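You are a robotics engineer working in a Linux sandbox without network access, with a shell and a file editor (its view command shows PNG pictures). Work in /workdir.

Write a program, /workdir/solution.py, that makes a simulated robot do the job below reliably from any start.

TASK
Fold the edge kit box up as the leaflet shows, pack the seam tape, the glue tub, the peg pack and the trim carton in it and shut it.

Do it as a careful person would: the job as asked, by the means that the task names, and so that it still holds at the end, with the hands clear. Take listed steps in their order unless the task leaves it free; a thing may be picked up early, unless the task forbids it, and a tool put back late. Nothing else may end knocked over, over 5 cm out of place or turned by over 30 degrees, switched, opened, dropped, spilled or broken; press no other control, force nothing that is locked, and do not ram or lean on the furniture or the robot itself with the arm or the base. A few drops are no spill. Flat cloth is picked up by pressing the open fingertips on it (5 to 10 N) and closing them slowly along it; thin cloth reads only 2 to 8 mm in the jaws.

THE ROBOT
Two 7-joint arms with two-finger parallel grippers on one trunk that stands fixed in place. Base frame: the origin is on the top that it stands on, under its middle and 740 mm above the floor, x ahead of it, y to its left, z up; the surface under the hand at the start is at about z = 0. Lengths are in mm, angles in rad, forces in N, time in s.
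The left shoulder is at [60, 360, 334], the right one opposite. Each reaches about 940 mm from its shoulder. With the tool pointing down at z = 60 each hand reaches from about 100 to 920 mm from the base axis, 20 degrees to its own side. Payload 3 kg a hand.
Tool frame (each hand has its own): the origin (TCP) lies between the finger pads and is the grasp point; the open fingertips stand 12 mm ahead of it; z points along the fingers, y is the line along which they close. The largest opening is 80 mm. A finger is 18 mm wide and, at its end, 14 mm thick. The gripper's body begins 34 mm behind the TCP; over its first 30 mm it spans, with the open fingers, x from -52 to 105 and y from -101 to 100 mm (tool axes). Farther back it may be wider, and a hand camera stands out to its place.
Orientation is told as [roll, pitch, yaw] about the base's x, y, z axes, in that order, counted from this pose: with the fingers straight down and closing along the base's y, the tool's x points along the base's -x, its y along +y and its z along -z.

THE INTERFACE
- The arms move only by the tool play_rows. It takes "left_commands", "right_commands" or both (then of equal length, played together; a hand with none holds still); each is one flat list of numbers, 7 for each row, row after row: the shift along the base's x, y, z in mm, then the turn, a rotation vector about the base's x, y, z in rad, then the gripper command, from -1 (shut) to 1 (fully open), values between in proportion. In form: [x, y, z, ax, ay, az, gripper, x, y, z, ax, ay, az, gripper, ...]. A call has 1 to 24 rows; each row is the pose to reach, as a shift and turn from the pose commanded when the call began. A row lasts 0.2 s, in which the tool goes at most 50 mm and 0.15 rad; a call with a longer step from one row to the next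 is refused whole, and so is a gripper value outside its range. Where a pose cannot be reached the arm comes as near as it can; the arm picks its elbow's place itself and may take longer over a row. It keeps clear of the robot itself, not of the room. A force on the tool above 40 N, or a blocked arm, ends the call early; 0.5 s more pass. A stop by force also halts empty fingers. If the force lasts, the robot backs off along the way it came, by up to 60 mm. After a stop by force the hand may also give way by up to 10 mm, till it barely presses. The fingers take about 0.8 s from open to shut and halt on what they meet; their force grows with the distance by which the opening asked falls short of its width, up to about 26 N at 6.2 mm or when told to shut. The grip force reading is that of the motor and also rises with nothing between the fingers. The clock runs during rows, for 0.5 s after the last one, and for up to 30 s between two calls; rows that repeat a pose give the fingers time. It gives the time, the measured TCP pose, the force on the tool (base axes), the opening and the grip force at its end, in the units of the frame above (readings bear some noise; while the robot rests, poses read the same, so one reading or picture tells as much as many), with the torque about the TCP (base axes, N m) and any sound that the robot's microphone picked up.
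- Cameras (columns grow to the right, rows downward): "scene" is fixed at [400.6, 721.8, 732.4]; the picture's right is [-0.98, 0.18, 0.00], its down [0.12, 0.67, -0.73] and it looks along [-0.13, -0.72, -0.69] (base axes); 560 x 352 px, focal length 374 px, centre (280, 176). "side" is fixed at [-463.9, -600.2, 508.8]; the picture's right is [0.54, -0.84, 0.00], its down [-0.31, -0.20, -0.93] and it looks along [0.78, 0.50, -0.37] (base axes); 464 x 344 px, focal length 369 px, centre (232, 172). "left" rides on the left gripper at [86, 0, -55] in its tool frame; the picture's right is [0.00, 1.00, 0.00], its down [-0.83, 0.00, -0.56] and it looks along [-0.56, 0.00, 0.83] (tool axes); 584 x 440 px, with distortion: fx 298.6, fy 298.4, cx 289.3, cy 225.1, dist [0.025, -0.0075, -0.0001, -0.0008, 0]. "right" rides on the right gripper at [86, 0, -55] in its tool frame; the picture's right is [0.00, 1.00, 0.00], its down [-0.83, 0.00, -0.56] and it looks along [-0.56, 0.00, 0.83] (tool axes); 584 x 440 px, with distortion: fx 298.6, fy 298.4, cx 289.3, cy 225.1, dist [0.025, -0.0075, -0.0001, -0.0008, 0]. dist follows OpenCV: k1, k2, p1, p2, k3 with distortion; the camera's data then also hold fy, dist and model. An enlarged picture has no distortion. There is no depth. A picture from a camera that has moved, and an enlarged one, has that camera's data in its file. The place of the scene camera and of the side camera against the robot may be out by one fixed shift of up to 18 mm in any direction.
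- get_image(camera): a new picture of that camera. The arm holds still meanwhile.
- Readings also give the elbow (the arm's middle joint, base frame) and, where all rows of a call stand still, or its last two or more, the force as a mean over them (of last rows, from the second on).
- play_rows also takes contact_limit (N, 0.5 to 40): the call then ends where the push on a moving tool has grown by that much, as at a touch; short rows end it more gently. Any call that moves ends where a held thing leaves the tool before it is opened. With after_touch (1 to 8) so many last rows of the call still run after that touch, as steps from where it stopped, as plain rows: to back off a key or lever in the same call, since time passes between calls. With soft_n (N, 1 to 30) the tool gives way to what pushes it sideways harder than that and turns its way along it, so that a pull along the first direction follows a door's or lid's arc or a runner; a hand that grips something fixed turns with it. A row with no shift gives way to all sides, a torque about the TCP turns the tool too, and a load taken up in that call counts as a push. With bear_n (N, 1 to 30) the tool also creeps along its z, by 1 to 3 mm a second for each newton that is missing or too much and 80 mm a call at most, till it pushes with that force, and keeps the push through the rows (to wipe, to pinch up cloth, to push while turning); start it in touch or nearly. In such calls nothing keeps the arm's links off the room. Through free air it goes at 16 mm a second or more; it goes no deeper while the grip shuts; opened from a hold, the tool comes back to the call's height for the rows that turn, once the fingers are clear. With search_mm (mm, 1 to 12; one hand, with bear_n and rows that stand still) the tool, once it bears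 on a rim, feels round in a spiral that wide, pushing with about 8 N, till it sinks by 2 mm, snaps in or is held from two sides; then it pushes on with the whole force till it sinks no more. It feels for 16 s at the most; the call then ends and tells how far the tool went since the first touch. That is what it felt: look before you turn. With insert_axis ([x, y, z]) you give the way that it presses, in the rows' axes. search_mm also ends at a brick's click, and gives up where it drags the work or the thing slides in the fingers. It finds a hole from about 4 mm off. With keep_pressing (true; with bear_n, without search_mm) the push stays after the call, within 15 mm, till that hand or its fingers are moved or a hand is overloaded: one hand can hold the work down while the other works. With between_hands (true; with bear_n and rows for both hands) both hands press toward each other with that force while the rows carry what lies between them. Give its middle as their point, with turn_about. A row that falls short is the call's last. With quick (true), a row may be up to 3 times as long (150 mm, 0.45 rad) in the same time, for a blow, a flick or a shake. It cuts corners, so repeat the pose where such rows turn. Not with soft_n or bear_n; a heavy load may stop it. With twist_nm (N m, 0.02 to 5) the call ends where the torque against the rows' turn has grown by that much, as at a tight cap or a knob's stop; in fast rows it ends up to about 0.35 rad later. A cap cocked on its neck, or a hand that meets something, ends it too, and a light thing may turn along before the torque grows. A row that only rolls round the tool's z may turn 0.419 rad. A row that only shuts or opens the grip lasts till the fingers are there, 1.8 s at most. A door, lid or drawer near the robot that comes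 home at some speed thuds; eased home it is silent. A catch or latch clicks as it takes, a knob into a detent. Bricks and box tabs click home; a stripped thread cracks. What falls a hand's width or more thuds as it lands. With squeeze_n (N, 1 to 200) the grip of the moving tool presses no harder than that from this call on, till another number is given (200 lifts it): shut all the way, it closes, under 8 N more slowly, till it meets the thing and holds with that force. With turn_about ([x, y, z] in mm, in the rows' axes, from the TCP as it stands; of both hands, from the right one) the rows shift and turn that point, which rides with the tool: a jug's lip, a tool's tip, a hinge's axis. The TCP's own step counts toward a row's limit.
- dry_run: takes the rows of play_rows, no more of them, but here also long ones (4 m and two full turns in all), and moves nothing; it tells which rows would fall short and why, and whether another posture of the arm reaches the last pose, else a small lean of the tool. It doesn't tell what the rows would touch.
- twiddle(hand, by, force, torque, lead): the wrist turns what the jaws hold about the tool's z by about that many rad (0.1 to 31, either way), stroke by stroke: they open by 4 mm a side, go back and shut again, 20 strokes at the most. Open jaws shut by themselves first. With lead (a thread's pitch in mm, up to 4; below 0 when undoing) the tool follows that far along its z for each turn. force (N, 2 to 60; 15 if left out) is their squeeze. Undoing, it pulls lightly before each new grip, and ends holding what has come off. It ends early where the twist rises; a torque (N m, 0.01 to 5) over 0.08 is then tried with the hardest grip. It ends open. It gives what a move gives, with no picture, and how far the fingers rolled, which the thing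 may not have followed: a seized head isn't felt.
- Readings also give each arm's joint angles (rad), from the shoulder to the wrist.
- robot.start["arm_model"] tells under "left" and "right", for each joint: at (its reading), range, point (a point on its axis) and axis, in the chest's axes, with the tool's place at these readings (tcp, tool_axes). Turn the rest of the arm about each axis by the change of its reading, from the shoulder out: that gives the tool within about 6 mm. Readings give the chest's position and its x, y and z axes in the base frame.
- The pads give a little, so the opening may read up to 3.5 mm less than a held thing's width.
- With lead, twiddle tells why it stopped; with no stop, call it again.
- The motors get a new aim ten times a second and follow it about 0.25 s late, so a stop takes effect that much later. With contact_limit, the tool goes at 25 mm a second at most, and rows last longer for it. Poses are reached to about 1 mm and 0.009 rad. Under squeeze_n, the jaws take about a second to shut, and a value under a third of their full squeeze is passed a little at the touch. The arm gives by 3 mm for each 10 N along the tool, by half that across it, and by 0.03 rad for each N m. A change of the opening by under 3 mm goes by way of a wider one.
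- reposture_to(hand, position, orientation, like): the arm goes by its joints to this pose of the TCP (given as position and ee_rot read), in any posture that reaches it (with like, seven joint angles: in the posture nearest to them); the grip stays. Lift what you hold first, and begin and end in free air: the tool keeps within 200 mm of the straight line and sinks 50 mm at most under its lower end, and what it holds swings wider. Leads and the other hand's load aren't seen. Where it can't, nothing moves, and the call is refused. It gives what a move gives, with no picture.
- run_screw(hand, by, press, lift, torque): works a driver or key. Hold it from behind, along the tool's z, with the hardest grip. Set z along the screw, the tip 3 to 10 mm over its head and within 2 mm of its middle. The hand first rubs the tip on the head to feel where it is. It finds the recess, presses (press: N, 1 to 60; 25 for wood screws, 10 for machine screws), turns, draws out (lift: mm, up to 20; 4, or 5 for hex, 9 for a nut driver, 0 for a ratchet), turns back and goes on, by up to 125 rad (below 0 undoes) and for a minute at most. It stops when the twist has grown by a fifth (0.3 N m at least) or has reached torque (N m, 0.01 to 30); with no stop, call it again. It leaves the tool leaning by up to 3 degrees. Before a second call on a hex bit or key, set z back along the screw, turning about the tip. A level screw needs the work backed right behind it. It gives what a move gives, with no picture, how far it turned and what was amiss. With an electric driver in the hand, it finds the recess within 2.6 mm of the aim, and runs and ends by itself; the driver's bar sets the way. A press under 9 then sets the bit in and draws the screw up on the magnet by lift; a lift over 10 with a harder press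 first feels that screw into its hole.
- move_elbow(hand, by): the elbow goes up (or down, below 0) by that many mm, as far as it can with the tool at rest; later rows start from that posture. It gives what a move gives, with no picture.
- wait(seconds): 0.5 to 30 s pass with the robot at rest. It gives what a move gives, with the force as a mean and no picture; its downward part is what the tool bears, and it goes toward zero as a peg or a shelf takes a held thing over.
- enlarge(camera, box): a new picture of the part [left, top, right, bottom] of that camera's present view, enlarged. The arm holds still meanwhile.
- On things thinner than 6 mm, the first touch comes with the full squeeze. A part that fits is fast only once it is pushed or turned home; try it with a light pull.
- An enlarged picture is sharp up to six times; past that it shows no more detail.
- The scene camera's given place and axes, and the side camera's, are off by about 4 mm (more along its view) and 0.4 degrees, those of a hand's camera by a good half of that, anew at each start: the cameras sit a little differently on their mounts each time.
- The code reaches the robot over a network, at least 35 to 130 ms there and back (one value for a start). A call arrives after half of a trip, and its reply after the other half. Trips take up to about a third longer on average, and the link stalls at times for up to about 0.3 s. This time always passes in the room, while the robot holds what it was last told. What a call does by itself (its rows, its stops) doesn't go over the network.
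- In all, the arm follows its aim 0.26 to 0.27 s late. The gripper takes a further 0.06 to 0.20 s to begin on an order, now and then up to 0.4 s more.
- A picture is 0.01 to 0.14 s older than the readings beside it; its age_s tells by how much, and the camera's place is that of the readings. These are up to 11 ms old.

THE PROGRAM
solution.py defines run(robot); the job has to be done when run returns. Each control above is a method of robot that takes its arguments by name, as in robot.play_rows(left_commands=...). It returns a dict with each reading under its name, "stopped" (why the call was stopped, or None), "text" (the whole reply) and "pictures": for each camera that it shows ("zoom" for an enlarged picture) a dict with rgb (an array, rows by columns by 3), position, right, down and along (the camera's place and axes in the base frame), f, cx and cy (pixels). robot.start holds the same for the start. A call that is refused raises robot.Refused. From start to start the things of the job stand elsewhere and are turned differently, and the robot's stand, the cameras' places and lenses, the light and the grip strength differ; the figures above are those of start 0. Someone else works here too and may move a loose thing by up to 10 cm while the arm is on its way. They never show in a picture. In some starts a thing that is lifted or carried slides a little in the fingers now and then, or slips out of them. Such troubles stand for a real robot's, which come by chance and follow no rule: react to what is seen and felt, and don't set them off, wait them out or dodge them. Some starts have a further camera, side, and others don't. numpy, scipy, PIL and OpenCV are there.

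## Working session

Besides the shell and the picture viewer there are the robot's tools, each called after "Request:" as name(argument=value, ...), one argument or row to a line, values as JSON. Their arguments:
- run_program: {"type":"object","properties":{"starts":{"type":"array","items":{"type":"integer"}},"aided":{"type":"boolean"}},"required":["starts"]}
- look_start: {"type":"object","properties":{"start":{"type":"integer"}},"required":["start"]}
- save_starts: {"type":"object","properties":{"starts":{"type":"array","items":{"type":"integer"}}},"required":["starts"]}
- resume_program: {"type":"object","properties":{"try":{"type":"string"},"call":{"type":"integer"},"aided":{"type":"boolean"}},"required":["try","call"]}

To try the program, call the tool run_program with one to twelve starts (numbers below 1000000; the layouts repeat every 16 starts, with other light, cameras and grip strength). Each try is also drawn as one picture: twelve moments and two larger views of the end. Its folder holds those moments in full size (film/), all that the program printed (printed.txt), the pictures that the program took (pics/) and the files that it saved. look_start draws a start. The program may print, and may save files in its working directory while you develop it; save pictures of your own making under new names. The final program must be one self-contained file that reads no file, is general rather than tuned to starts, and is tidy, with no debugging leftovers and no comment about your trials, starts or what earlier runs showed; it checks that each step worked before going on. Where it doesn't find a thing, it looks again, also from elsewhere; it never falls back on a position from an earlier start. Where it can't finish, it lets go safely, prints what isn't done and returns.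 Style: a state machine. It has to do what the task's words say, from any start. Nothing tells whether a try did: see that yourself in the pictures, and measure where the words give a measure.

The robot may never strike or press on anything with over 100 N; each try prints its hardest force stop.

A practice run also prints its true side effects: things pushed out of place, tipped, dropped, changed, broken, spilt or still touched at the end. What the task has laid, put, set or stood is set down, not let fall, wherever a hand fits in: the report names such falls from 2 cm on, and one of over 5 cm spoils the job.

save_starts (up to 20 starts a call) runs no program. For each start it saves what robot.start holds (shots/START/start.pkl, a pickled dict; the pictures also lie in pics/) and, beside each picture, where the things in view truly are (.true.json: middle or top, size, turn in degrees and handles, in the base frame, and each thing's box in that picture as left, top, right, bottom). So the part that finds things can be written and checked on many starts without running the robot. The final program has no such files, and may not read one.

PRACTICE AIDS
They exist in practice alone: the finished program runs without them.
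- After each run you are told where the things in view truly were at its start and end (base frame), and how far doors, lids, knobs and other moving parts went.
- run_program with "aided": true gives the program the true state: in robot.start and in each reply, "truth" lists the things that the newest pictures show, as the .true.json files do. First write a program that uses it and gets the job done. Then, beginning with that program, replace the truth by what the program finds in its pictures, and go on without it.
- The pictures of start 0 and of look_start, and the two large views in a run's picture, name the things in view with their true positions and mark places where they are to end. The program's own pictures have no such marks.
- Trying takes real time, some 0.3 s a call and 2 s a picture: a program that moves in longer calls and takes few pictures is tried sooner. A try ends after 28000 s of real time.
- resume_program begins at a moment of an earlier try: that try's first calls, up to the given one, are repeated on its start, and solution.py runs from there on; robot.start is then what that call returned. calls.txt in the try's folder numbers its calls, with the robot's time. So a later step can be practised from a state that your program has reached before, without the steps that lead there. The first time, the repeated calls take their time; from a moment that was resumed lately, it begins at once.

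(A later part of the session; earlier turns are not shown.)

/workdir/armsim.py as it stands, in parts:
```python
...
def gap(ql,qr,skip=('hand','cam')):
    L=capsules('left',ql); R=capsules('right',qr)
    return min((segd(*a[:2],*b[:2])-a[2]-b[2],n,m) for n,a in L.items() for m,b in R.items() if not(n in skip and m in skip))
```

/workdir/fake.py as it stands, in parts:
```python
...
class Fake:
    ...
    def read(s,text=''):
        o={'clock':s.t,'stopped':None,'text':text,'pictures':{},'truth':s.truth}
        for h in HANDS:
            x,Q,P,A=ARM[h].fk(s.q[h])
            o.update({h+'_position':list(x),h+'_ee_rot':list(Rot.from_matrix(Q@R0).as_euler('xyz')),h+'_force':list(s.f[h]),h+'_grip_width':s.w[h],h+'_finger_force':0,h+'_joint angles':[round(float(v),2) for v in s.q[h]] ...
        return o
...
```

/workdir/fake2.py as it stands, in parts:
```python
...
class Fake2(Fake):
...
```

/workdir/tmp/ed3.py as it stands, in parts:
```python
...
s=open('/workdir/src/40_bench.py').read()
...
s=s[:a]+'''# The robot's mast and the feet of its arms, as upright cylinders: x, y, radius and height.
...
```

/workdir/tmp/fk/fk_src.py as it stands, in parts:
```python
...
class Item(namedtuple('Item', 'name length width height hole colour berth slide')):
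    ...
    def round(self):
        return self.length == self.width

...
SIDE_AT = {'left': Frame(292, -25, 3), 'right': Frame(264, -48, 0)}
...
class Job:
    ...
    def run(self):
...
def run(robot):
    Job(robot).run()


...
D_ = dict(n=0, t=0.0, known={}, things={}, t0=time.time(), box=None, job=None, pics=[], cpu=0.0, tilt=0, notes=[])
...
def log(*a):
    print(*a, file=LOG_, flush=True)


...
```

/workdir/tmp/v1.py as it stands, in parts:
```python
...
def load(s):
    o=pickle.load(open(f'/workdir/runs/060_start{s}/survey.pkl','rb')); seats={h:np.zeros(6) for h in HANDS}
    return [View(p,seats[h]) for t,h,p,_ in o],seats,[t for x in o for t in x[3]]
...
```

Request:
run_program(
  starts=[3,7,11,12,15],
  aided=true,
)

```text
start 3: the program ran to its end; ended at 508 s after 276 calls; force stops 1, the hardest at 40 N; side effects: none; picture: runs/064_start3/film.png
truly, at the start (base frame, mm): edge kit box middle [210.0, 135.0, 2.0], turned 2.0 degrees; seam tape middle [400.0, -66.0, 10.0], turned -66.0 degrees; edge kit box inside top [210.0, 136.0, 3.0], turned 2.0 degrees; glue tub middle [193.0, -132.0, 12.0], turned -114.0 degrees; peg pack middle [88.0, -177.0, 11.0], turned -46.0 degrees; trim carton middle [286.0, -130.0, 10.0], turned 150.0 degrees; box leaflet middle [596.0, 262.0, 133.0], turned -84.0 degrees; fabric bolt middle [464.0, -380.0, 20.0], turned -89.0 degrees; edge kit box right side middle [321.0, 139.0, 2.0], turned to 0.0 degrees (shut 90.0, open 0.0); edge kit box right front ear middle [325.0, 31.0, 2.0], turned to -0.0 degrees (shut 90.0, open 0.0); edge kit box right back ear middle [318.0, 244.0, 2.0], turned to 0.0 degrees (shut 90.0, open 0.0)
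truly, at the end (base frame, mm): edge kit box middle [270.0, -12.0, 2.0], turned 27.0 degrees; seam tape middle [457.0, -272.0, 10.0], turned -66.0 degrees; edge kit box inside top [269.0, -10.0, 3.0], turned 27.0 degrees; glue tub middle [496.0, -171.0, 12.0], turned -114.0 degrees; peg pack middle [572.0, -154.0, 11.0], turned -90.0 degrees; trim carton middle [536.0, -243.0, 10.0], turned 91.0 degrees; edge kit box wall top middle [306.0, -82.0, 51.0], turned to 90.7 degrees (shut 90.0, open 0.0); edge kit box front wall middle [308.0, -85.0, 26.0], turned to 89.4 degrees (shut 90.0, open 0.0); edge kit box inner wall middle [305.0, -78.0, 26.0], turned to 88.5 degrees (shut 90.0, open 0.0); edge kit box right front ear middle [357.0, -55.0, 26.0], turned to 89.6 degrees (shut 90.0, open 0.0); edge kit box left front ear middle [255.0, -108.0, 26.0], turned to 89.6 degrees (shut 90.0, open 0.0); edge kit box left back ear middle [144.0, 42.0, 26.0], turned to -0.9 degrees (shut 90.0, open 0.0); edge kit box right side middle [347.0, 28.0, 26.0], turned to 89.3 degrees (shut 90.0, open 0.0); edge kit box right back ear middle [299.0, 122.0, 26.0], turned to -0.4 degrees (shut 90.0, open 0.0); edge kit box back wall middle [221.0, 82.0, 2.0], turned to -0.1 degrees (shut 90.0, open 0.0); edge kit box left side middle [193.0, -52.0, 26.0], turned to 89.3 degrees (shut 90.0, open 0.0)
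truly, parts that move: edge kit box right side turns from 90 (shut) to 0 (open) degrees: 0 at the start, 0 to 141.2 on the way, 89.3 at the end; edge kit box right front ear turns from 90 (shut) to 0 (open) degrees: -0 at the start, -13.7 to 140.2 on the way, 89.6 at the end; edge kit box right back ear turns from 90 (shut) to 0 (open) degrees: 0 at the start, -13.7 to 0.2 on the way, -0.4 at the end; edge kit box back wall turns from 90 (shut) to 0 (open) degrees: -0 at the start, -0.2 to 0.3 on the way, -0.1 at the end; edge kit box right lid wing turns from 90 (shut) to 0 (open) degrees: 0 at the start, 0 to 0.1 on the way, 0.1 at the end; edge kit box front wall turns from 90 (shut) to 0 (open) degrees: -0 at the start, -0 to 90.1 on the way, 89.4 at the end; edge kit box wall top turns from 90 (shut) to 0 (open) degrees: -0 at the start, -0 to 96.7 on the way, 90.7 at the end; edge kit box inner wall turns from 90 (shut) to 0 (open) degrees: 0 at the start, 0 to 107.3 on the way, 88.5 at the end
Could not fold up the left side: the box did not come along.
Could not roll and lock the front wall: a pose is out of reach.
Could not roll and lock the front wall: stopped in row 5 (right hand): the force on the tool passed its limit at 40 N (the readings are from after the stop) (hand on the other arm); the commanded pose is now the measured one.
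Not done: roll and lock the front wall, turn in the back ears, crease the flap, crease the left wing, crease the right wing, lift the lid, raise the back wall, pack the seam tape, pack the glue tub, pack the peg pack, pack the trim carton, shut the lid.

start 7: the program ran to its end; ended at 475 s after 240 calls; force stops 1, the hardest at 41 N; side effects: none; picture: runs/064_start7/film.png
truly, at the start (base frame, mm): edge kit box middle [325.0, 174.0, 2.0], turned 36.0 degrees; seam tape middle [364.0, -192.0, 10.0], turned -130.0 degrees; edge kit box inside top [324.0, 175.0, 3.0], turned 36.0 degrees; glue tub middle [245.0, -118.0, 12.0], turned 60.0 degrees; peg pack middle [118.0, -54.0, 11.0], turned 159.0 degrees; trim carton middle [212.0, -17.0, 10.0], turned 72.0 degrees; box leaflet middle [608.0, 180.0, 133.0], turned -90.0 degrees; fabric bolt middle [464.0, -380.0, 20.0], turned -89.0 degrees; edge kit box right front ear middle [478.0, 153.0, 2.0], turned to -0.0 degrees (shut 90.0, open 0.0); edge kit box right side middle [414.0, 240.0, 2.0], turned to 0.0 degrees (shut 90.0, open 0.0); edge kit box front wall middle [388.0, 88.0, 2.0], turned to -0.0 degrees (shut 90.0, open 0.0); edge kit box inner wall middle [420.0, 44.0, 2.0], turned to 0.0 degrees (shut 90.0, open 0.0); edge kit box wall top middle [404.0, 66.0, 2.0], turned to -0.0 degrees (shut 90.0, open 0.0); edge kit box right back ear middle [351.0, 325.0, 2.0], turned to 0.0 degrees (shut 90.0, open 0.0); edge kit box left front ear middle [299.0, 22.0, 2.0], turned to -0.0 degrees (shut 90.0, open 0.0); edge kit box back wall middle [262.0, 259.0, 2.0], turned to -0.0 degrees (shut 90.0, open 0.0)
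truly, at the end (base frame, mm): edge kit box middle [269.0, -12.0, 2.0], turned 27.0 degrees; seam tape middle [459.0, -265.0, 10.0], turned -129.0 degrees; edge kit box inside top [269.0, -10.0, 3.0], turned 27.0 degrees; glue tub middle [544.0, -256.0, 12.0], turned 60.0 degrees; peg pack middle [495.0, -179.0, 11.0], turned 90.0 degrees; trim carton middle [574.0, -186.0, 10.0], turned 90.0 degrees; edge kit box wall top middle [305.0, -82.0, 52.0], turned to 70.1 degrees (shut 90.0, open 0.0); edge kit box inner wall middle [303.0, -78.0, 29.0], turned to 107.5 degrees (shut 90.0, open 0.0); edge kit box right front ear middle [357.0, -55.0, 27.0], turned to 89.6 degrees (shut 90.0, open 0.0); edge kit box front wall middle [306.0, -85.0, 26.0], turned to 89.7 degrees (shut 90.0, open 0.0); edge kit box left front ear middle [253.0, -108.0, 27.0], turned to 89.6 degrees (shut 90.0, open 0.0); edge kit box right back ear middle [299.0, 122.0, 26.0], turned to -0.6 degrees (shut 90.0, open 0.0); edge kit box left back ear middle [143.0, 42.0, 26.0], turned to -0.9 degrees (shut 90.0, open 0.0); edge kit box right side middle [347.0, 28.0, 26.0], turned to 88.3 degrees (shut 90.0, open 0.0); edge kit box back wall middle [221.0, 83.0, 2.0], turned to 0.0 degrees (shut 90.0, open 0.0); edge kit box left side middle [192.0, -52.0, 26.0], turned to 88.3 degrees (shut 90.0, open 0.0)
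truly, parts that move: edge kit box right front ear turns from 90 (shut) to 0 (open) degrees: -0 at the start, -12.5 to 141.7 on the way, 89.6 at the end; edge kit box right side turns from 90 (shut) to 0 (open) degrees: 0 at the start, 0 to 140.5 on the way, 88.3 at the end; edge kit box front wall turns from 90 (shut) to 0 (open) degrees: -0 at the start, -0 to 90.6 on the way, 89.7 at the end; edge kit box inner wall turns from 90 (shut) to 0 (open) degrees: 0 at the start, 0 to 108.4 on the way, 107.5 at the end; edge kit box wall top turns from 90 (shut) to 0 (open) degrees: -0 at the start, -0 to 96.3 on the way, 70.1 at the end; edge kit box right back ear turns from 90 (shut) to 0 (open) degrees: 0 at the start, -12.4 to 0.3 on the way, -0.6 at the end; edge kit box left front ear turns from 90 (shut) to 0 (open) degrees: -0 at the start, -11.8 to 142.2 on the way, 89.6 at the end; edge kit box back wall turns from 90 (shut) to 0 (open) degrees: -0 at the start, -0.1 to 0.3 on the way, 0 at the end
Could not fold up the left side: stopped in row 2 (left hand): the arm was blocked (arm near the other arm); the commanded pose is now the measured one.
Could not roll and lock the front wall: the tabs are not in their slots.
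Could not roll and lock the front wall: stopped in row 5 (right hand): the force on the tool passed its limit at 41 N (the readings are from after the stop) (hand on the other arm); the commanded pose is now the measured one.
Not done: roll and lock the front wall, turn in the back ears, crease the flap, crease the left wing, crease the right wing, lift the lid, raise the back wall, pack the seam tape, pack the glue tub, pack the peg pack, pack the trim carton, shut the lid.

start 11: the program ran to its end; ended at 488 s after 262 calls; force stops 1, the hardest at 40 N; side effects: none; picture: runs/064_start11/film.png
truly, at the start (base frame, mm): edge kit box middle [210.0, 52.0, 2.0], turned 14.0 degrees; seam tape middle [384.0, -320.0, 10.0], turned 88.0 degrees; edge kit box inside top [210.0, 54.0, 3.0], turned 14.0 degrees; glue tub middle [221.0, -271.0, 12.0], turned 27.0 degrees; peg pack middle [321.0, -193.0, 11.0], turned -77.0 degrees; trim carton middle [433.0, -158.0, 10.0], turned -101.0 degrees; fabric bolt middle [464.0, -480.0, 20.0], turned -89.0 degrees; box leaflet middle [579.0, 142.0, 133.0], turned -98.0 degrees; edge kit box right front ear middle [343.0, -26.0, 2.0], turned to -0.0 degrees (shut 90.0, open 0.0); edge kit box right side middle [318.0, 78.0, 2.0], turned to 0.0 degrees (shut 90.0, open 0.0); edge kit box right back ear middle [293.0, 181.0, 2.0], turned to 0.0 degrees (shut 90.0, open 0.0)
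truly, at the end (base frame, mm): edge kit box middle [265.0, -18.0, 2.0], turned 26.0 degrees; seam tape middle [372.0, -377.0, 10.0], turned 89.0 degrees; edge kit box inside top [264.0, -16.0, 3.0], turned 26.0 degrees; glue tub middle [451.0, -278.0, 12.0], turned 27.0 degrees; peg pack middle [452.0, -358.0, 11.0], turned -90.0 degrees; trim carton middle [529.0, -364.0, 10.0], turned -90.0 degrees; edge kit box inner wall middle [311.0, -110.0, 57.0], turned to 62.2 degrees (shut 90.0, open 0.0); edge kit box wall top middle [318.0, -125.0, 37.0], turned to 33.0 degrees (shut 90.0, open 0.0); edge kit box right front ear middle [356.0, -65.0, 29.0], turned to 81.5 degrees (shut 90.0, open 0.0); edge kit box front wall middle [310.0, -108.0, 18.0], turned to 41.4 degrees (shut 90.0, open 0.0); edge kit box left front ear middle [247.0, -119.0, 30.0], turned to 80.4 degrees (shut 90.0, open 0.0); edge kit box right back ear middle [300.0, 117.0, 26.0], turned to -3.3 degrees (shut 90.0, open 0.0); edge kit box right side middle [345.0, 22.0, 26.0], turned to 83.1 degrees (shut 90.0, open 0.0); edge kit box back wall middle [218.0, 78.0, 2.0], turned to -0.1 degrees (shut 90.0, open 0.0); edge kit box left back ear middle [137.0, 37.0, 26.0], turned to -0.8 degrees (shut 90.0, open 0.0); edge kit box left side middle [185.0, -58.0, 26.0], turned to 82.1 degrees (shut 90.0, open 0.0)
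truly, parts that move: edge kit box right front ear turns from 90 (shut) to 0 (open) degrees: -0 at the start, -15.9 to 140.9 on the way, 81.5 at the end; edge kit box right side turns from 90 (shut) to 0 (open) degrees: 0 at the start, 0 to 141.8 on the way, 83.1 at the end; edge kit box right back ear turns from 90 (shut) to 0 (open) degrees: 0 at the start, -15.8 to 0.2 on the way, -3.3 at the end; edge kit box right lid wing turns from 90 (shut) to 0 (open) degrees: 0 at the start, 0 to 0.1 on the way, 0.1 at the end; edge kit box back wall turns from 90 (shut) to 0 (open) degrees: -0 at the start, -2.4 to 0.6 on the way, -0.1 at the end; edge kit box inner wall turns from 90 (shut) to 0 (open) degrees: 0 at the start, 0 to 118.6 on the way, 62.2 at the end; edge kit box wall top turns from 90 (shut) to 0 (open) degrees: -0 at the start, -0 to 62.5 on the way, 33 at the end; edge kit box lid turns from 90 (shut) to 0 (open) degrees: 0 at the start, -0.2 to 0.1 on the way, 0.1 at the end
Could not fold up the left side: the box did not come along.
Could not roll and lock the front wall: a pose is out of reach.
Could not roll and lock the front wall: stopped in row 6 (right hand): the force on the tool passed its limit at 40 N (the readings are from after the stop); the commanded pose is now the measured one.
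Not done: roll and lock the front wall, turn in the back ears, crease the flap, crease the left wing, crease the right wing, lift the lid, raise the back wall, pack the seam tape, pack the glue tub, pack the peg pack, pack the trim carton, shut the lid.

start 12: the program ran to its end; ended at 191 s after 113 calls; force stops 0; side effects: none; picture: runs/064_start12/film.png
truly, at the start (base frame, mm): edge kit box middle [260.0, 119.0, 2.0], turned 7.0 degrees; seam tape middle [296.0, -119.0, 10.0], turned 83.0 degrees; edge kit box inside top [260.0, 121.0, 3.0], turned 7.0 degrees; glue tub middle [201.0, -141.0, 12.0], turned -148.0 degrees; peg pack middle [296.0, -269.0, 11.0], turned 31.0 degrees; trim carton middle [390.0, -175.0, 10.0], turned -171.0 degrees; box leaflet middle [572.0, 102.0, 133.0], turned -87.0 degrees; fabric bolt middle [464.0, -430.0, 20.0], turned -89.0 degrees; edge kit box right front ear middle [383.0, 26.0, 2.0], turned to -0.0 degrees (shut 90.0, open 0.0); edge kit box right side middle [371.0, 132.0, 2.0], turned to 0.0 degrees (shut 90.0, open 0.0); edge kit box right back ear middle [358.0, 237.0, 2.0], turned to 0.0 degrees (shut 90.0, open 0.0); edge kit box front wall middle [273.0, 14.0, 2.0], turned to -0.0 degrees (shut 90.0, open 0.0); edge kit box wall top middle [276.0, -14.0, 2.0], turned to -0.0 degrees (shut 90.0, open 0.0); edge kit box inner wall middle [280.0, -41.0, 2.0], turned to 0.0 degrees (shut 90.0, open 0.0); edge kit box back wall middle [248.0, 225.0, 2.0], turned to -0.0 degrees (shut 90.0, open 0.0); edge kit box right lid wing middle [336.0, 340.0, 2.0], turned to 0.0 degrees (shut 90.0, open 0.0)
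truly, at the end (base frame, mm): edge kit box middle [260.0, 119.0, 2.0], turned 7.0 degrees; seam tape middle [424.0, -321.0, 10.0], turned 87.0 degrees; edge kit box inside top [260.0, 121.0, 3.0], turned 7.0 degrees; glue tub middle [258.0, -130.0, 12.0], turned -139.0 degrees; peg pack middle [480.0, -220.0, 11.0], turned 89.0 degrees; trim carton middle [504.0, -309.0, 10.0], turned -90.0 degrees; edge kit box inner wall middle [280.0, -41.0, 2.0], turned to 0.0 degrees (shut 90.0, open 0.0); edge kit box wall top middle [276.0, -14.0, 2.0], turned to -0.0 degrees (shut 90.0, open 0.0); edge kit box front wall middle [273.0, 14.0, 2.0], turned to -0.0 degrees (shut 90.0, open 0.0); edge kit box left front ear middle [163.0, -1.0, 2.0], turned to -0.0 degrees (shut 90.0, open 0.0); edge kit box right front ear middle [383.0, 26.0, 2.0], turned to -0.0 degrees (shut 90.0, open 0.0); edge kit box left side middle [150.0, 106.0, 2.0], turned to 0.0 degrees (shut 90.0, open 0.0); edge kit box right side middle [371.0, 132.0, 2.0], turned to 0.0 degrees (shut 90.0, open 0.0); edge kit box right lid wing middle [336.0, 340.0, 2.0], turned to 0.0 degrees (shut 90.0, open 0.0); edge kit box lid flap middle [224.0, 421.0, 2.0], turned to 0.0 degrees (shut 90.0, open 0.0); edge kit box lid middle [236.0, 325.0, 2.0], turned to 0.0 degrees (shut 90.0, open 0.0)
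truly, parts that move: edge kit box right front ear turns from 90 (shut) to 0 (open) degrees: -0 at the start, -0 to -0 on the way, -0 at the end; edge kit box right side turns from 90 (shut) to 0 (open) degrees: 0 at the start, 0 to 0 on the way, 0 at the end; edge kit box right back ear turns from 90 (shut) to 0 (open) degrees: 0 at the start, 0 to 0 on the way, 0 at the end; edge kit box front wall turns from 90 (shut) to 0 (open) degrees: -0 at the start, -0 to -0 on the way, -0 at the end; edge kit box wall top turns from 90 (shut) to 0 (open) degrees: -0 at the start, -0 to -0 on the way, -0 at the end; edge kit box inner wall turns from 90 (shut) to 0 (open) degrees: 0 at the start, 0 to 0 on the way, 0 at the end; edge kit box back wall turns from 90 (shut) to 0 (open) degrees: -0 at the start, -0 to -0 on the way, -0 at the end; edge kit box right lid wing turns from 90 (shut) to 0 (open) degrees: 0 at the start, 0 to 0 on the way, 0 at the end
Could not clear the table: a finger came down on something beside the trim carton.
Could not clear the table: the glue tub is not between the fingers.
Not done: clear the table, fold up the left side, fold up the right side, turn in the right front ear, turn in the left front ear, roll and lock the front wall, turn in the back ears, crease the flap, crease the left wing, crease the right wing, lift the lid, raise the back wall, pack the seam tape, pack the glue tub, pack the peg pack, pack the trim carton, shut the lid.

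start 15: the program ran to its end; ended at 539 s after 283 calls; force stops 1, the hardest at 40 N; side effects: none; picture: runs/064_start15/film.png
truly, at the start (base frame, mm): edge kit box middle [322.0, 178.0, 2.0], turned 14.0 degrees; seam tape middle [213.0, -56.0, 10.0], turned -52.0 degrees; edge kit box inside top [322.0, 179.0, 3.0], turned 14.0 degrees; glue tub middle [260.0, -336.0, 12.0], turned -139.0 degrees; peg pack middle [398.0, -298.0, 11.0], turned 68.0 degrees; trim carton middle [288.0, -187.0, 10.0], turned -101.0 degrees; box leaflet middle [597.0, 165.0, 133.0], turned -92.0 degrees; fabric bolt middle [464.0, -480.0, 20.0], turned -89.0 degrees; edge kit box right front ear middle [457.0, 101.0, 2.0], turned to -0.0 degrees (shut 90.0, open 0.0); edge kit box right side middle [430.0, 205.0, 2.0], turned to 0.0 degrees (shut 90.0, open 0.0); edge kit box wall top middle [356.0, 48.0, 2.0], turned to -0.0 degrees (shut 90.0, open 0.0); edge kit box inner wall middle [363.0, 21.0, 2.0], turned to 0.0 degrees (shut 90.0, open 0.0); edge kit box front wall middle [349.0, 75.0, 2.0], turned to -0.0 degrees (shut 90.0, open 0.0); edge kit box right back ear middle [404.0, 308.0, 2.0], turned to 0.0 degrees (shut 90.0, open 0.0)
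truly, at the end (base frame, mm): edge kit box middle [269.0, -12.0, 2.0], turned 27.0 degrees; seam tape middle [459.0, -373.0, 10.0], turned -52.0 degrees; edge kit box inside top [268.0, -10.0, 3.0], turned 27.0 degrees; glue tub middle [544.0, -359.0, 12.0], turned -140.0 degrees; peg pack middle [374.0, -363.0, 11.0], turned 90.0 degrees; trim carton middle [448.0, -296.0, 10.0], turned -90.0 degrees; edge kit box wall top middle [304.0, -82.0, 51.0], turned to 90.4 degrees (shut 90.0, open 0.0); edge kit box front wall middle [306.0, -85.0, 26.0], turned to 89.4 degrees (shut 90.0, open 0.0); edge kit box right front ear middle [356.0, -56.0, 26.0], turned to 89.6 degrees (shut 90.0, open 0.0); edge kit box inner wall middle [302.0, -78.0, 26.0], turned to 88.7 degrees (shut 90.0, open 0.0); edge kit box left front ear middle [253.0, -108.0, 26.0], turned to 89.6 degrees (shut 90.0, open 0.0); edge kit box right back ear middle [299.0, 122.0, 26.0], turned to -0.7 degrees (shut 90.0, open 0.0); edge kit box left back ear middle [143.0, 43.0, 26.0], turned to -0.9 degrees (shut 90.0, open 0.0); edge kit box back wall middle [221.0, 83.0, 2.0], turned to -0.2 degrees (shut 90.0, open 0.0); edge kit box right side middle [346.0, 27.0, 26.0], turned to 89.2 degrees (shut 90.0, open 0.0); edge kit box left side middle [191.0, -51.0, 26.0], turned to 89.2 degrees (shut 90.0, open 0.0)
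truly, parts that move: edge kit box right front ear turns from 90 (shut) to 0 (open) degrees: -0 at the start, -13.1 to 141 on the way, 89.6 at the end; edge kit box right side turns from 90 (shut) to 0 (open) degrees: 0 at the start, 0 to 140.9 on the way, 89.2 at the end; edge kit box wall top turns from 90 (shut) to 0 (open) degrees: -0 at the start, -0 to 96.2 on the way, 90.4 at the end; edge kit box inner wall turns from 90 (shut) to 0 (open) degrees: 0 at the start, 0 to 107.3 on the way, 88.7 at the end; edge kit box front wall turns from 90 (shut) to 0 (open) degrees: -0 at the start, -0 to 89.9 on the way, 89.4 at the end; edge kit box right back ear turns from 90 (shut) to 0 (open) degrees: 0 at the start, -13.1 to 0.1 on the way, -0.7 at the end; edge kit box back wall turns from 90 (shut) to 0 (open) degrees: -0 at the start, -0.2 to 0.3 on the way, -0.2 at the end; edge kit box left side turns from 90 (shut) to 0 (open) degrees: 0 at the start, 0 to 140.2 on the way, 89.2 at the end
Could not clear the table: a finger came down on something beside the trim carton.
Could not fold up the left side: stopped in row 2 (left hand): the arm was blocked (arm near the other arm); the commanded pose is now the measured one.
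Could not roll and lock the front wall: a pose is out of reach.
Could not roll and lock the front wall: stopped in row 5 (right hand): the force on the tool passed its limit at 40 N (the readings are from after the stop); the commanded pose is now the measured one.
Not done: roll and lock the front wall, turn in the back ears, crease the flap, crease the left wing, crease the right wing, lift the lid, raise the back wall, pack the seam tape, pack the glue tub, pack the peg pack, pack the trim carton, shut the lid.
```

```bash
cd /workdir; cat > G.sh <<'E'
#!/bin/bash
# ./G.sh run start [before] [after] [which] : context around troubles
grep -n -m ${5:-9} -B${3:-8} -A${4:-1} '^\*\*\*\|REFUSED' runs/$1_start$2/log.txt | sed -e 's/^[0-9]*[-:]//' -e 's/ F([-0-1]\{1,2\}\.[0-9],[-0-1]\{1,2\}\.[0-9],[-0-1]\{1,2\}\.[0-9])//g' | cut -c1-${W:-250}
E
W=230 ./G.sh 064 3 26 1 2
```

```text
102 t174 lower:3<set_down:5   R(572.2,-155.6,7.9) w40.0 |   touch
103 t175 release:1<set_down:9   R(572.2,-155.6,7.9) w55.7 |  
104 t178 set_down:11<park:6   R(571.7,-156.6,118.2) w55.7 |  
  SPOT peg pack 1.79 (572.0,-155.0,-90.0) moved(0.0,1.0) err(0.0,-1.0) 0 z[0.0, 22.0] tilt0 pic [(105, 'right')]
106 t181 withdraw:1<set_down:13   R(364.7,-155.9,188.0) w55.7 |  
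107 t184 look:2<clear_table:4   L(101.3,32.4,247.8) w80.0 R(89.7,-308.1,248.0) w79.8 |  (210.2,135.0,2.0)
108 t185 look:2<clear_table:4 reposture_to  R(89.7,-308.3,248.0) w79.8 |  (210.2,135.0,2.0)
  FIT ok 0.1s (210.2,134.1,2.0) n359 0.99 err(-0.0,-0.9,-0.0) 
=== fold up the left side | call 110 t185 real 223
111 t189 carry_blank:3<bring:11   L(199.5,287.3,318.4) w80.0 R(-1.0,-83.9,114.7) w79.8 |  (210.2,135.0,2.0)
  FIT ok 0.0s (210.4,133.7,1.9) n229 0.97 err(0.1,-1.3,-0.1) 
114 t191 carry_blank:6<bring:11   R(-0.4,-83.2,13.9) w79.8 |  (210.2,135.0,2.0)
115 t192 carry_blank:6<bring:11   R(0.8,-83.2,13.0) w79.8 |  (210.2,135.0,2.0)
116 t193 carry_blank:6<bring:11   R(-0.9,-84.3,11.8) w79.8 |  (210.2,135.0,2.0)
117 t195 carry_blank:7<bring:11   R(-0.8,-83.4,7.7) w79.8 |  (210.2,135.0,2.0) touch
118 t196 carry_blank:8<bring:11   R(-0.8,-83.2,7.3) F(-0.2,0.4,3.6) w79.8 |  (210.2,135.0,2.0)
119 t198 carry_blank:9<bring:11   R(-0.1,-82.6,6.8) F(-0.0,1.1,3.3) w57.1 |  (209.2,134.0,2.0)
120 t199 carry_blank:14<bring:11   R(-0.0,-82.7,6.8) w57.1 |  (210.0,133.0,2.1)
121 t203 carry_blank:15<bring:11   R(-2.4,-86.4,8.4) F(1.0,-1.2,2.7) w40.1 |  (293.9,12.1,3.7) STOP stopped in row 19 (right hand): the held thing left the tool; the commanded pose is now the measured one
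122 t205 carry_blank:15<bring:11   R(-5.3,-110.4,8.1) w0.0 |  (294.3,4.0,3.6)
123 t206 carry_blank:16<bring:11   R(-5.4,-110.0,7.9) F(-1.5,-3.4,7.8) w0.0 |  (294.6,4.0,3.6)
124 t209 carry_blank:17<bring:11   R(0.8,-109.7,8.4) w79.8 |  (289.9,3.6,2.7)
125 t211 look:2<carry_blank:19   R(0.8,-110.7,108.1) w79.8 |  (289.9,3.6,2.7)
126 t214 look:2<carry_blank:19   L(27.0,165.5,247.2) w80.0 R(12.7,-175.8,244.7) w79.8 |  (289.9,3.8,2.7)
127 t215 look:2<carry_blank:19 reposture_to  R(11.9,-174.4,247.9) w79.8 |  (289.9,3.8,2.7)
  FIT ok 0.1s (289.6,2.6,2.7) n370 0.99 err(-0.3,-1.2,0.0) 
*** TROUBLE in fold up the left side: the box did not come along
  FIT ok 0.1s (289.6,2.6,2.7) n370 1.00 err(-0.3,-1.2,0.0) 
-
247 t449 lift_edge:9<roll_front:16   L(-35.5,51.9,4.0) F(0.8,1.5,23.8) w0.0 R(-1.7,-202.3,1.3) w79.9 |  (273.5,-17.6,27.1)
248 t451 lift_edge:10<roll_front:16   L(-35.5,51.9,4.0) F(0.9,0.4,22.9) w0.0 R(-2.1,-198.8,1.4) w80.0 |  (273.5,-17.6,27.1) touch
249 t452 lift_edge:12<roll_front:16   L(-35.6,51.8,4.0) F(0.1,1.3,23.3) w0.0 R(-1.9,-198.0,1.5) F(-0.3,-6.1,-0.0) w80.0 |  (273.3,-17.4,27.0)
250 t454 lift_edge:14<roll_front:16   L(-35.6,51.8,4.0) F(0.1,1.7,23.4) w0.0 R(-1.6,-195.9,3.0) F(1.0,-6.2,-0.3) w79.5 | FW=2 (273.2,-17.4,26.9)
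251 t456 lift_edge:17<roll_front:16   L(-35.7,51.7,4.0) F(0.8,2.6,23.0) w0.0 R(-2.0,-197.3,3.0) F(0.4,-4.9,-0.1) w80.3 |  (273.4,-16.7,27.2)
252 t458 lift_edge:21<roll_front:16   L(-35.7,51.9,4.0) F(-0.7,3.3,25.0) w0.0 R(-1.7,-196.1,13.7) F(0.1,-6.2,-0.8) w80.3 | IW=3 WT=3 FW=5 (273.4,-16.6,27.3)
253 t460 lift_edge:21<roll_front:16   L(-35.9,51.7,4.0) F(0.1,3.0,23.4) w0.0 R(-1.6,-191.4,33.3) F(1.5,-2.7,0.1) w80.3 | IW=7 WT=8 FW=11 (273.3,-16.5,27.2)
254 t463 lift_edge:21<roll_front:16   L(-35.9,51.6,4.0) F(1.0,3.0,24.3) w0.0 R(-1.7,-184.3,52.0) w79.6 | IW=9 WT=10 FW=20 (273.3,-16.4,27.2)
255 t467 roll_front:17<fold_front:3   L(-36.0,51.8,4.0) F(-0.7,2.4,23.6) w0.0 R(43.8,-132.8,88.6) F(-0.4,-0.4,2.7) w79.5 | IW=12 WT=37 RFE=84 FW=68 RS=80 LFE=84 (273.5,-16.6,27.2)
256 t470 roll_front:18<fold_front:3   L(-35.9,51.6,4.0) F(0.5,2.9,22.8) w0.0 R(44.7,-93.3,53.5) F(-1.5,1.9,6.7) w79.9 | RFE=94 WT=76 IW=17 FW=80 LS=85 RS=85 LFE=94 (273.3,-16.5,27.2)
257 t474 lock_front:6<fold_front:4   L(-36.0,51.7,4.0) F(-0.5,2.7,24.3) w0.0 R(44.8,-77.2,45.6) F(0.1,-0.9,4.2) w50.6 | RFE=92 WT=92 IW=14 LS=90 RS=90 (273.5,-16.7,27.3)
258 t475 lock_front:8<fold_front:4   L(-36.0,51.4,4.0) F(0.5,1.6,23.4) w0.0 R(45.3,-73.7,40.3) F(-0.9,-1.6,9.3) w46.0 | RFE=94 WT=88 IW=28 FW=84 LS=92 RS=92 (273.3,-16.4,27.2)
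259 t477 lock_front:9<fold_front:4   L(-36.1,51.4,4.0) F(0.2,2.0,22.3) w0.0 R(44.7,-71.4,25.6) F(0.2,1.1,2.4) w36.6 | RFE=89 IW=54 FW=88 LS=89 RS=89 LFE=89 (273.4,-16.6,27.1)
260 t478 lock_front:10<fold_front:4   L(-35.7,56.0,25.2) w0.0 R(45.4,-66.6,25.1) w36.0 | IW=50 (275.4,-22.0,26.9)
261 t481 lock_front:11<fold_front:4   R(45.7,-65.3,8.4) w36.7 | FW=89 WT=96 (274.2,-20.7,27.1)
262 t482 lock_front:12<fold_front:4   R(45.9,-70.5,7.6) w26.5 | IW=62 (272.9,-18.8,27.4)
263 t483 lock_front:13<fold_front:4   R(45.7,-78.8,8.6) F(-0.5,-0.4,2.7) w9.0 | FW=90 IW=107 WT=73 LS=88 RS=88 (269.4,-11.2,27.2)
264 t485 lock_front:20<fold_front:4   R(45.7,-77.8,7.4) w28.1 | IW=102 WT=77 (269.7,-12.2,27.3)
265 t487 lock_front:21<fold_front:4   R(45.2,-77.7,73.6) w28.1 |  (269.7,-12.2,27.3)
266 t489 lock_front:22<fold_front:4   R(28.9,-76.2,63.0) w0.0 |  (269.7,-12.2,27.3)
267 t491 lock_front:23<fold_front:4   R(29.4,-75.6,53.9) w0.0 | WT=79 IW=100 (270.0,-12.1,27.5) touch
268 t493 lock_front:25<fold_front:4   R(29.6,-75.5,53.0) F(-1.9,-0.5,5.5) w0.0 | WT=81 IW=98 (270.0,-12.2,27.5) heard: click, click
269 t495 lock_front:25<fold_front:4   R(29.8,-75.2,52.8) F(-3.8,-0.9,11.6) w0.0 |  (270.0,-12.2,27.5)
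270 t496 lock_front:25<fold_front:4   R(29.7,-75.3,52.4) F(-5.5,-0.3,19.0) w0.0 | WT=88 IW=92 (270.0,-12.1,27.5)
271 t498 lock_front:25<fold_front:4   R(29.7,-75.2,52.0) F(-7.8,-0.2,27.1) w0.0 | WT=91 IW=88 (270.1,-11.8,27.5)
272 t500 lock_front:28<fold_front:4   R(29.6,-75.8,81.8) w0.0 ql(0.75,0.38,0.17,2.52,-2.21,0.02,0.45) qr(0.67,0.10,0.15,2.72,-0.04,0.32,-2.75) |  (270.0,-12.1,27.5) out of reach, approached as far as the arm can: row 5 (row 5: the
*** TROUBLE in roll and lock the front wall: a pose is out of reach
273 t502 let_go:10<recover:1   L(-35.0,53.6,65.7) w0.0 |  (270.0,-12.1,27.5)
```

```bash
cd /workdir; W=330 ./G.sh 064 7 5 0 1;  W=200 ./G.sh 064 7 16 0 2 | tail -17; echo; grep -A22 "=== fold up the left" runs/064_start11/log.txt | sed -n 8,14p | cut -c1-200; W=330 ./G.sh 064 11 7 0 2 | tail -8
```

```text
108 t192 crease:12<fold_side:4   L(45.0,35.3,4.6) F(2.8,1.3,27.1) w0.0 R(-64.6,-9.4,26.2) F(-8.9,0.5,4.7) w53.5 | LS=139 LFE=-9 LBE=-9 (296.4,-27.1,4.1)
109 t198 crease:14<fold_side:4 wait  L(45.1,35.3,4.6) F(3.1,1.4,26.1) w0.0 R(-64.2,-9.7,25.9) F(-7.6,0.6,2.9) w53.5 | LFE=-12 LBE=-12 (296.4,-27.1,4.1)
110 t201 crease:15<fold_side:4   L(45.2,35.1,4.6) F(3.2,1.6,26.2) w0.0 R(-116.1,-9.6,37.5) w53.5 | LS=82 LFE=-1 LBE=-1 (296.3,-27.0,4.2)
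111 t204 look:2<crease:16   L(43.8,35.3,97.0) w0.0 R(-111.9,-10.7,107.8) w53.5 |  (293.5,-26.3,4.0)
112 t205 look:2<crease:16   L(43.6,35.3,97.7) w65.9 R(-112.0,-10.6,107.6) w79.8 |  (293.5,-26.3,4.0) STOP stopped in row 2 (left hand): the arm was blocked (arm near the other arm); the commanded pose is now the measured one
*** TROUBLE in fold up the left side: stopped in row 2 (left hand): the arm was blocked (arm near the other arm); the commanded pose is now the measured one
221 t441 lock_front:6<fold_front:4   L(-34.7,53.2,3.9) F(-0.5,2.7,24.0) w0.0 R(46.0,-74.9,46.8) F(-1.8,0.2,4.5) w50.5 | RFE=95 WT=59 IW=43 FW=90 LS=85 RS=85 LFE=95 (273.1,-18.4,27.1)
222 t443 lock_front:8<fold_front:4   L(-34.5,53.4,3.9) F(0.3,2.7,23.6) w0.0 R(46.5,-72.5,38.6) F(2.0,-0.0,4.3) w45.9 | WT=66 IW=52 LS=86 RS=86 (273.1,-18.5,27.2)
223 t444 lock_front:9<fold_front:4   L(-34.5,53.4,3.9) F(1.1,3.4,24.8) w0.0 R(46.7,-70.6,25.6) F(-0.5,2.6,2.1) w36.0 | RFE=89 IW=56 WT=86 FW=88 LS=89 RS=89 LFE=89 (273.2,-18.6,27.1)
224 t446 lock_front:10<fold_front:4   L(-34.6,57.0,26.3) w0.0 R(47.4,-66.9,25.1) F(0.4,0.6,2.1) w35.9 | IW=52 (275.1,-22.2,26.4)
225 t448 lock_front:11<fold_front:4   R(47.3,-65.2,9.0) F(-1.3,-0.7,3.3) w35.9 | RFE=91 FW=90 WT=96 RS=90 LS=90 LFE=91 (273.8,-21.0,27.0)
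226 t450 lock_front:12<fold_front:4   R(47.3,-69.0,8.6) w29.2 | RFE=90 IW=59 FW=89 LFE=90 (272.3,-19.8,26.9) STOP stopped in row 2 (right hand): the held thing left the tool; the commanded pose is now
227 t451 lock_front:12<fold_front:4   R(46.9,-70.5,8.6) F(-0.1,-0.3,2.6) w25.8 | IW=63 (272.0,-19.5,27.0)
228 t452 lock_front:13<fold_front:4   R(46.9,-78.7,9.7) F(-0.4,-0.6,4.0) w8.9 | FW=90 IW=108 WT=72 LS=88 RS=88 (268.6,-11.5,27.1)
229 t454 lock_front:20<fold_front:4   R(47.0,-77.8,8.1) w28.2 | WT=70 (269.1,-12.3,27.0)
230 t456 lock_front:21<fold_front:4   R(48.2,-77.9,72.9) w28.2 |  (269.1,-12.3,27.0)
231 t458 lock_front:22<fold_front:4   R(30.4,-75.7,61.3) w0.0 |  (269.1,-12.3,27.0)
232 t460 lock_front:23<fold_front:4   R(30.4,-75.6,54.4) w0.0 |  (269.1,-12.3,27.0) touch
233 t461 lock_front:25<fold_front:4   R(30.5,-75.5,54.1) F(-1.8,-0.7,5.7) w0.0 |  (269.1,-12.3,27.0)
234 t463 lock_front:25<fold_front:4   R(30.6,-75.5,53.9) F(-3.6,-1.6,11.2) w0.0 |  (269.1,-12.3,27.0)
235 t465 lock_front:25<fold_front:4   R(30.7,-75.2,54.0) F(-5.8,-2.1,19.2) w0.0 |  (269.1,-12.3,27.0)
236 t467 lock_front:25<fold_front:4   R(30.8,-75.2,53.9) F(-8.7,-3.3,27.0) w0.0 |  (269.2,-12.1,26.9)
*** TROUBLE in roll and lock the front wall: the tabs are not in their slots

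101 t167 carry_blank:8<bring:11   R(0.3,-83.4,7.2) F(0.3,0.4,2.9) w79.9 |  (210.1,52.0,13.6)
102 t170 carry_blank:9<bring:11   R(-0.1,-82.9,7.0) F(-0.6,1.1,3.5) w57.1 |  (211.0,51.4,13.7)
103 t170 carry_blank:14<bring:11   R(-0.1,-83.0,7.1) w57.1 |  (211.0,51.4,13.7)
104 t173 carry_blank:15<bring:11   R(7.0,-85.8,8.2) F(1.3,-0.8,1.5) w34.1 |  (265.6,32.8,10.0) STOP stopped in row 9 (right hand): the held thing left the tool; the commanded pose is now the measured 
105 t175 carry_blank:15<bring:11   R(3.5,-127.3,8.2) F(-1.3,-0.4,0.1) w0.1 |  (270.5,18.0,10.0)
106 t176 carry_blank:16<bring:11   R(3.9,-127.3,8.2) F(-2.0,-2.3,7.9) w0.1 |  (270.4,18.7,10.1)
107 t178 carry_blank:17<bring:11   R(7.4,-127.5,8.5) w79.8 |  (267.9,18.5,9.6)
252 t470 lock_front:22<fold_front:4   R(36.5,-73.5,61.1) w0.1 | IW=79 WT=38 FW=37 (265.5,-15.9,26.6)
253 t471 lock_front:23<fold_front:4   R(36.3,-73.0,60.6) F(2.1,0.3,0.9) w0.1 |  (265.1,-16.4,26.3) touch
254 t473 lock_front:25<fold_front:4   R(36.2,-73.5,58.3) F(-1.2,0.2,4.5) w0.1 | IW=81 FW=36 LS=84 (265.2,-16.6,26.4)
255 t475 lock_front:25<fold_front:4   R(36.3,-72.7,51.3) F(-0.6,0.6,6.0) w0.1 | RFE=89 IW=88 FW=33 WT=40 LS=91 RS=90 LFE=88 (265.6,-17.1,26.4)
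256 t476 lock_front:25<fold_front:4   R(36.4,-73.0,50.6) F(-4.2,-0.7,18.1) w0.1 |  (265.6,-17.0,26.5)
257 t478 lock_front:25<fold_front:4   R(36.1,-73.0,50.0) F(-5.9,-1.4,27.0) w0.1 |  (265.7,-16.8,26.5)
258 t480 lock_front:28<fold_front:4   R(37.0,-72.4,87.1) w0.1 ql(0.73,0.38,0.20,2.52,-2.23,0.02,0.47) qr(0.70,0.08,0.12,2.72,-0.04,0.34,-2.75) | IW=62 RFE=82 LS=82 WT=33 FW=41 RS=83 LFE=80 (265.2,-17.9,26.4) out of reach, approached as far as the arm can: row 5 (row 5: the arm would meet the other a
*** TROUBLE in roll and lock the front wall: a pose is out of reach
```

```bash
cd /workdir; W=200 ./G.sh 064 12 7 0 2;  W=200 ./G.sh 064 15 7 0 1; grep "out of reach" runs/064_start3/printed.txt runs/064_start3/calls.txt | cut -c1-600; python3 -c "
import pickle;s=pickle.load(open('shots/3/start.pkl','rb'));print(s['arm_model']['right']['range'])"
```

```text
  SPOT seam tape 1.90 (425.0,-320.0,0.0) moved(1.0,0.0) err(1.0,1.0) 0 z[0.0, 19.0] tilt0 pic [(29, 'right')]
30 t48 withdraw:1<set_down:13   R(365.0,-320.0,187.5) w70.7 |  
31 can_follow:3<get_at:6 dry []
32 t52 take:3<get_at:7   R(388.7,-175.7,117.8) w60.4 |  
  SPOT trim carton 1.81 (391.0,-175.0,9.0) moved(3.0,1.0) err(1.0,0.0) 0 z[0.0, 20.0] tilt0 pic [(33, 'right')]
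34 t54 take:9<get_at:7   R(391.0,-175.3,35.5) w60.4 |  
35 t56 take:10<get_at:7   R(391.3,-175.5,20.1) F(-0.1,-0.1,2.6) w60.4 |   touch
*** TROUBLE in clear the table: a finger came down on something beside the trim carton
-
  SPOT glue tub 1.61 (202.0,-142.0,0.0) moved(-2.0,-2.0) err(1.0,-1.0) 0 z[0.0, 23.0] tilt0 pic [(104, 'right')]
105 t176 take:9<fetch:2   R(202.2,-138.4,35.8) w65.8 |  
106 t178 take:10<fetch:2   R(202.0,-143.3,7.6) w65.8 |  
107 t180 take:12<fetch:2   R(202.0,-143.3,7.6) w48.5 |  
108 t182 convey:1<take:15   R(201.7,-142.9,40.0) w48.5 |  
109 t185 convey:1<set_down:4   R(268.4,-129.3,39.6) w32.0 |   STOP stopped in row 8 (right hand): the held thing left the tool; the commanded pose is now the measured one
110 t185 convey:1<set_down:4   R(268.3,-129.4,39.5) w19.9 |  
*** TROUBLE in clear the table: the glue tub is not between the fingers
43 t73 withdraw:1<set_down:13   R(364.5,-364.7,188.0) w55.5 |  
44 can_follow:3<get_at:9 dry []
45 can_follow:3<get_at:11 dry []
46 t76 take:3<fetch:2   R(290.3,-173.1,116.5) w60.8 |  
  SPOT trim carton 1.82 (288.0,-187.0,79.0) moved(0.0,1.0) err(0.0,0.0) 0 z[0.0, 20.0] tilt0 pic [(47, 'right')]
48 t78 take:9<fetch:2   R(288.0,-183.9,35.9) w60.8 |  
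49 t80 take:10<fetch:2   R(286.9,-186.7,19.7) w60.8 |   touch
*** TROUBLE in clear the table: a finger came down on something beside the trim carton
runs/064_start3/printed.txt:Could not roll and lock the front wall: a pose is out of reach.
[[-2.86234, 2.86234], [-1.72788, 1.72788], [-2.86234, 2.86234], [0.10472, 3.03687], [-2.86234, 2.86234], [-0.57596, 3.12414], [-3.64774, 2.07694]]
```

```bash
cd /workdir; grep "SPOT trim" runs/064_start12/log.txt runs/064_start15/log.txt | cut -c1-170; grep -h "SPOT" runs/064_start{3,7,11}/log.txt | awk '{print $2,$3,$6,$7}' | grep -v "moved([-01.]*,[-01.]*)"; sed -n '/=== roll and lock/,/TROUBLE/p' runs/064_start11/log.txt | sed -e 's/L([^)]*) F([^)]*) w0.[01]//' | sed -n 10,28p | cut -c1-200; grep -o "row 5: the arm would.*" runs/064_start11/log.txt | head -2
```

```text
runs/064_start12/log.txt:  SPOT trim carton 1.81 (391.0,-175.0,9.0) moved(3.0,1.0) err(1.0,0.0) 0 z[0.0, 20.0] tilt0 pic [(33, 'right')]
runs/064_start12/log.txt:  SPOT trim carton 1.82 (410.0,-229.0,10.0) moved(2.0,-1.0) err(1.0,-1.0) 0 z[0.0, 20.0] tilt0 pic [(58, 'right')]
runs/064_start12/log.txt:  SPOT trim carton 1.83 (504.0,-309.0,-90.0) moved(0.0,-1.0) err(0.0,0.0) 0 z[0.0, 20.0] tilt0 pic [(68, 'right')]
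runs/064_start15/log.txt:  SPOT trim carton 1.82 (288.0,-187.0,79.0) moved(0.0,1.0) err(0.0,0.0) 0 z[0.0, 20.0] tilt0 pic [(47, 'right')]
runs/064_start15/log.txt:  SPOT trim carton 1.84 (362.0,-174.0,73.0) moved(2.0,2.0) err(0.0,0.0) 0 z[0.0, 20.0] tilt0 pic [(72, 'right')]
runs/064_start15/log.txt:  SPOT trim carton 1.80 (448.0,-296.0,-89.0) moved(0.0,0.0) err(0.0,0.0) 1 z[0.0, 20.0] tilt0 pic [(82, 'right')]
seam tape moved(0.0,2.0) err(0.0,0.0)
trim carton moved(2.0,1.0) err(0.0,-1.0)
peg pack moved(0.0,-2.0) err(0.0,-1.0)
glue tub moved(1.0,-2.0) err(0.0,0.0)
peg pack moved(-1.0,-2.0) err(1.0,0.0)
trim carton moved(1.0,-2.0) err(-1.0,0.0)
peg pack moved(2.0,-2.0) err(1.0,-1.0)
peg pack moved(1.0,2.0) err(1.0,0.0)
trim carton moved(2.0,-3.0) err(1.0,-1.0)
trim carton moved(1.0,2.0) err(0.0,2.0)
glue tub moved(-2.0,1.0) err(1.0,0.0)
233 t428 lift_edge:10<roll_front:16    R(-0.7,-198.7,2.0) F(0.5,-1.0,0.0) w80.1 |  (271.7,-17.3,27.2) touch
234 t430 lift_edge:12<roll_front:16    R(-0.6,-197.8,1.6) F(0.4,-7.0,0.4) w80.0 |  (271.3,-17.3,27.2)
235 t432 lift_edge:14<roll_front:16    R(0.1,-196.5,2.9) F(-0.3,-5.0,-0.7) w80.1 | FW=2 (271.2,-16.9,27.1)
236 t433 lift_edge:17<roll_front:16    R(0.3,-197.1,3.4) F(1.0,-6.6,-0.1) w80.1 |  (271.3,-16.8,27.2)
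237 t435 lift_edge:21<roll_front:16    R(0.7,-196.1,13.0) F(1.1,-6.9,0.1) w80.1 | IW=3 WT=3 FW=5 (271.4,-16.8,27.2)
238 t438 lift_edge:21<roll_front:16    R(0.8,-191.6,33.0) F(0.5,-2.7,0.5) w80.1 | IW=7 WT=8 FW=11 (271.3,-16.8,27.2)
239 t440 lift_edge:21<roll_front:16    R(1.1,-184.5,51.3) F(-1.1,-1.9,-1.0) w79.8 | IW=9 WT=10 FW=20 (271.2,-16.8,27.1)
240 t444 roll_front:17<fold_front:3    R(46.4,-133.0,87.6) F(-0.8,-0.9,3.8) w79.9 | IW=11 WT=36 LS=80 RFE=85 FW=69 RS=81 LFE=85 (271.2,-16.8,27.0)
241 t448 roll_front:18<fold_front:3    R(46.3,-92.1,54.0) F(-2.5,-0.6,5.3) w79.9 | RFE=91 WT=48 IW=43 FW=86 LS=81 LFE=92 (271.2,-16.9,27.1)
242 t451 lock_front:6<fold_front:4    R(46.2,-75.6,46.7) F(-1.4,0.4,4.2) w50.0 | RFE=93 WT=55 IW=49 FW=89 LS=84 RS=84 LFE=93 (271.3,-17.0,27.3)
243 t453 lock_front:8<fold_front:4    R(46.5,-73.4,38.6) F(0.3,0.8,5.9) w46.2 | RFE=94 WT=57 IW=63 FW=91 LS=85 RS=85 LFE=94 (271.3,-16.6,27.1)
244 t454 lock_front:9<fold_front:4    R(47.2,-71.5,25.7) F(-0.5,2.5,3.5) w36.8 | RFE=89 IW=81 FW=88 WT=62 LS=86 RS=86 LFE=89 (271.2,-16.9,27.1)
245 t456 lock_front:10<fold_front:4   L(-34.7,60.0,24.9) w0.0 | IW=78 WT=59 (274.5,-23.7,26.7)
246 t458 lock_front:11<fold_front:4   R(47.4,-66.2,24.2) w36.6 | IW=84 WT=57 (273.7,-23.1,26.9) tilt1 STOP stopped in row 3 (right hand): the held thing left the tool; the commanded pose is now the me
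247 t460 lock_front:11<fold_front:4   R(48.2,-65.7,9.3) F(-4.0,-1.6,8.0) w36.6 | IW=89 (271.2,-19.7,27.1)
248 t462 lock_front:12<fold_front:4   R(48.5,-70.0,9.4) F(-0.1,-0.4,4.7) w27.4 | IW=103 BW=-2 (270.9,-19.5,27.7) tilt5
249 t464 lock_front:13<fold_front:4   R(48.5,-78.5,9.1) F(0.0,-0.4,3.7) w8.8 | FW=90 IW=119 WT=61 LS=88 BW=-0 RS=88 (267.4,-11.8,27.2)
250 t465 lock_front:20<fold_front:4   R(48.5,-78.1,9.2) F(-0.2,0.1,3.9) w28.1 | IW=108 WT=60 (267.4,-11.7,27.2)
251 t468 lock_front:21<fold_front:4   R(47.7,-77.6,71.5) w28.7 | IW=62 RFE=82 WT=33 LS=82 FW=51 RS=83 LFE=81 (267.7,-13.2,27.7)
row 5: the arm would meet the other a
```

```bash
cd /workdir; cat > tmp/d3.py <<'E'
import sys,os; sys.path.insert(0,'/workdir')
exec(open('/workdir/fake2.py').read().split("if __name__")[0])
STOP_AT_=sys.argv[2]; FROM=sys.argv[1]
for k,f in SIDE_AT.items(): f.o+=(4,-2,0)
r=Fake2(7); r.wall=712; r.show=0
rows=[]
def note(s=r):
    if D_['job'].state==FROM or rows:
        g=armsim.gap(s.q['left'],s.q['right']); rows.append((s.at,g,s.q['left'].copy(),s.q['right'].copy()))
r.note=note
run(r)
import itertools
for at,grp in itertools.groupby(rows,lambda x:x[0]):
    grp=list(grp); m=min(grp,key=lambda x:x[1][0])
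    if m[1][0]<float(sys.argv[3]): print(at,' '.join(f'{x[1][0]:.0f}' for x in grp[:16]),m[1][1:],np.round(m[2],1),np.round(m[3],1))
E
python3 tmp/d3.py "fold up the left side" "crease the flap" 0 | cut -c1-260
```

```text
turn_ear:13<fold_front_ear:4 6 -2 -4 -4 ('bulge', 'bulge') [ 0.7  0.4  0.3  2.5  1.1 -0.  -1.5] [ 0.7  0.2 -0.1  2.8  0.1  0.1 -1.3]
turn_ear:15<fold_front_ear:4 0 3 1 3 8 13 15 13 4 -5 -6 ('bulge', 'bulge') [ 0.7  0.4  0.3  2.5  1.1 -0.  -1.5] [-0.3  0.5  1.   2.9  0.4 -0.2 -1.6]
turn_ear:17<fold_front_ear:4 -1 14 13 10 9 ('bulge', 'bulge') [ 0.7  0.4  0.3  2.5  1.1 -0.  -1.5] [-0.3  0.5  1.   2.9  0.4 -0.2 -1.6]
lock_front:6<fold_front:4 4 2 -0 -2 -4 -6 -7 ('l6', 'bulge') [ 0.7  0.4  0.2  2.5 -2.3  0.1  0.5] [ 0.8  0.3  0.   2.6  0.5  0.3 -3.3]
lock_front:8<fold_front:4 -9 -9 ('l6', 'bulge') [ 0.7  0.4  0.2  2.5 -2.3  0.1  0.5] [ 0.8  0.3  0.   2.6  0.4  0.3 -3.2]
lock_front:9<fold_front:4 -5 0 3 ('l6', 'bulge') [ 0.7  0.4  0.2  2.5 -2.3  0.1  0.5] [ 0.9  0.3 -0.1  2.6  0.3  0.2 -3.1]
```

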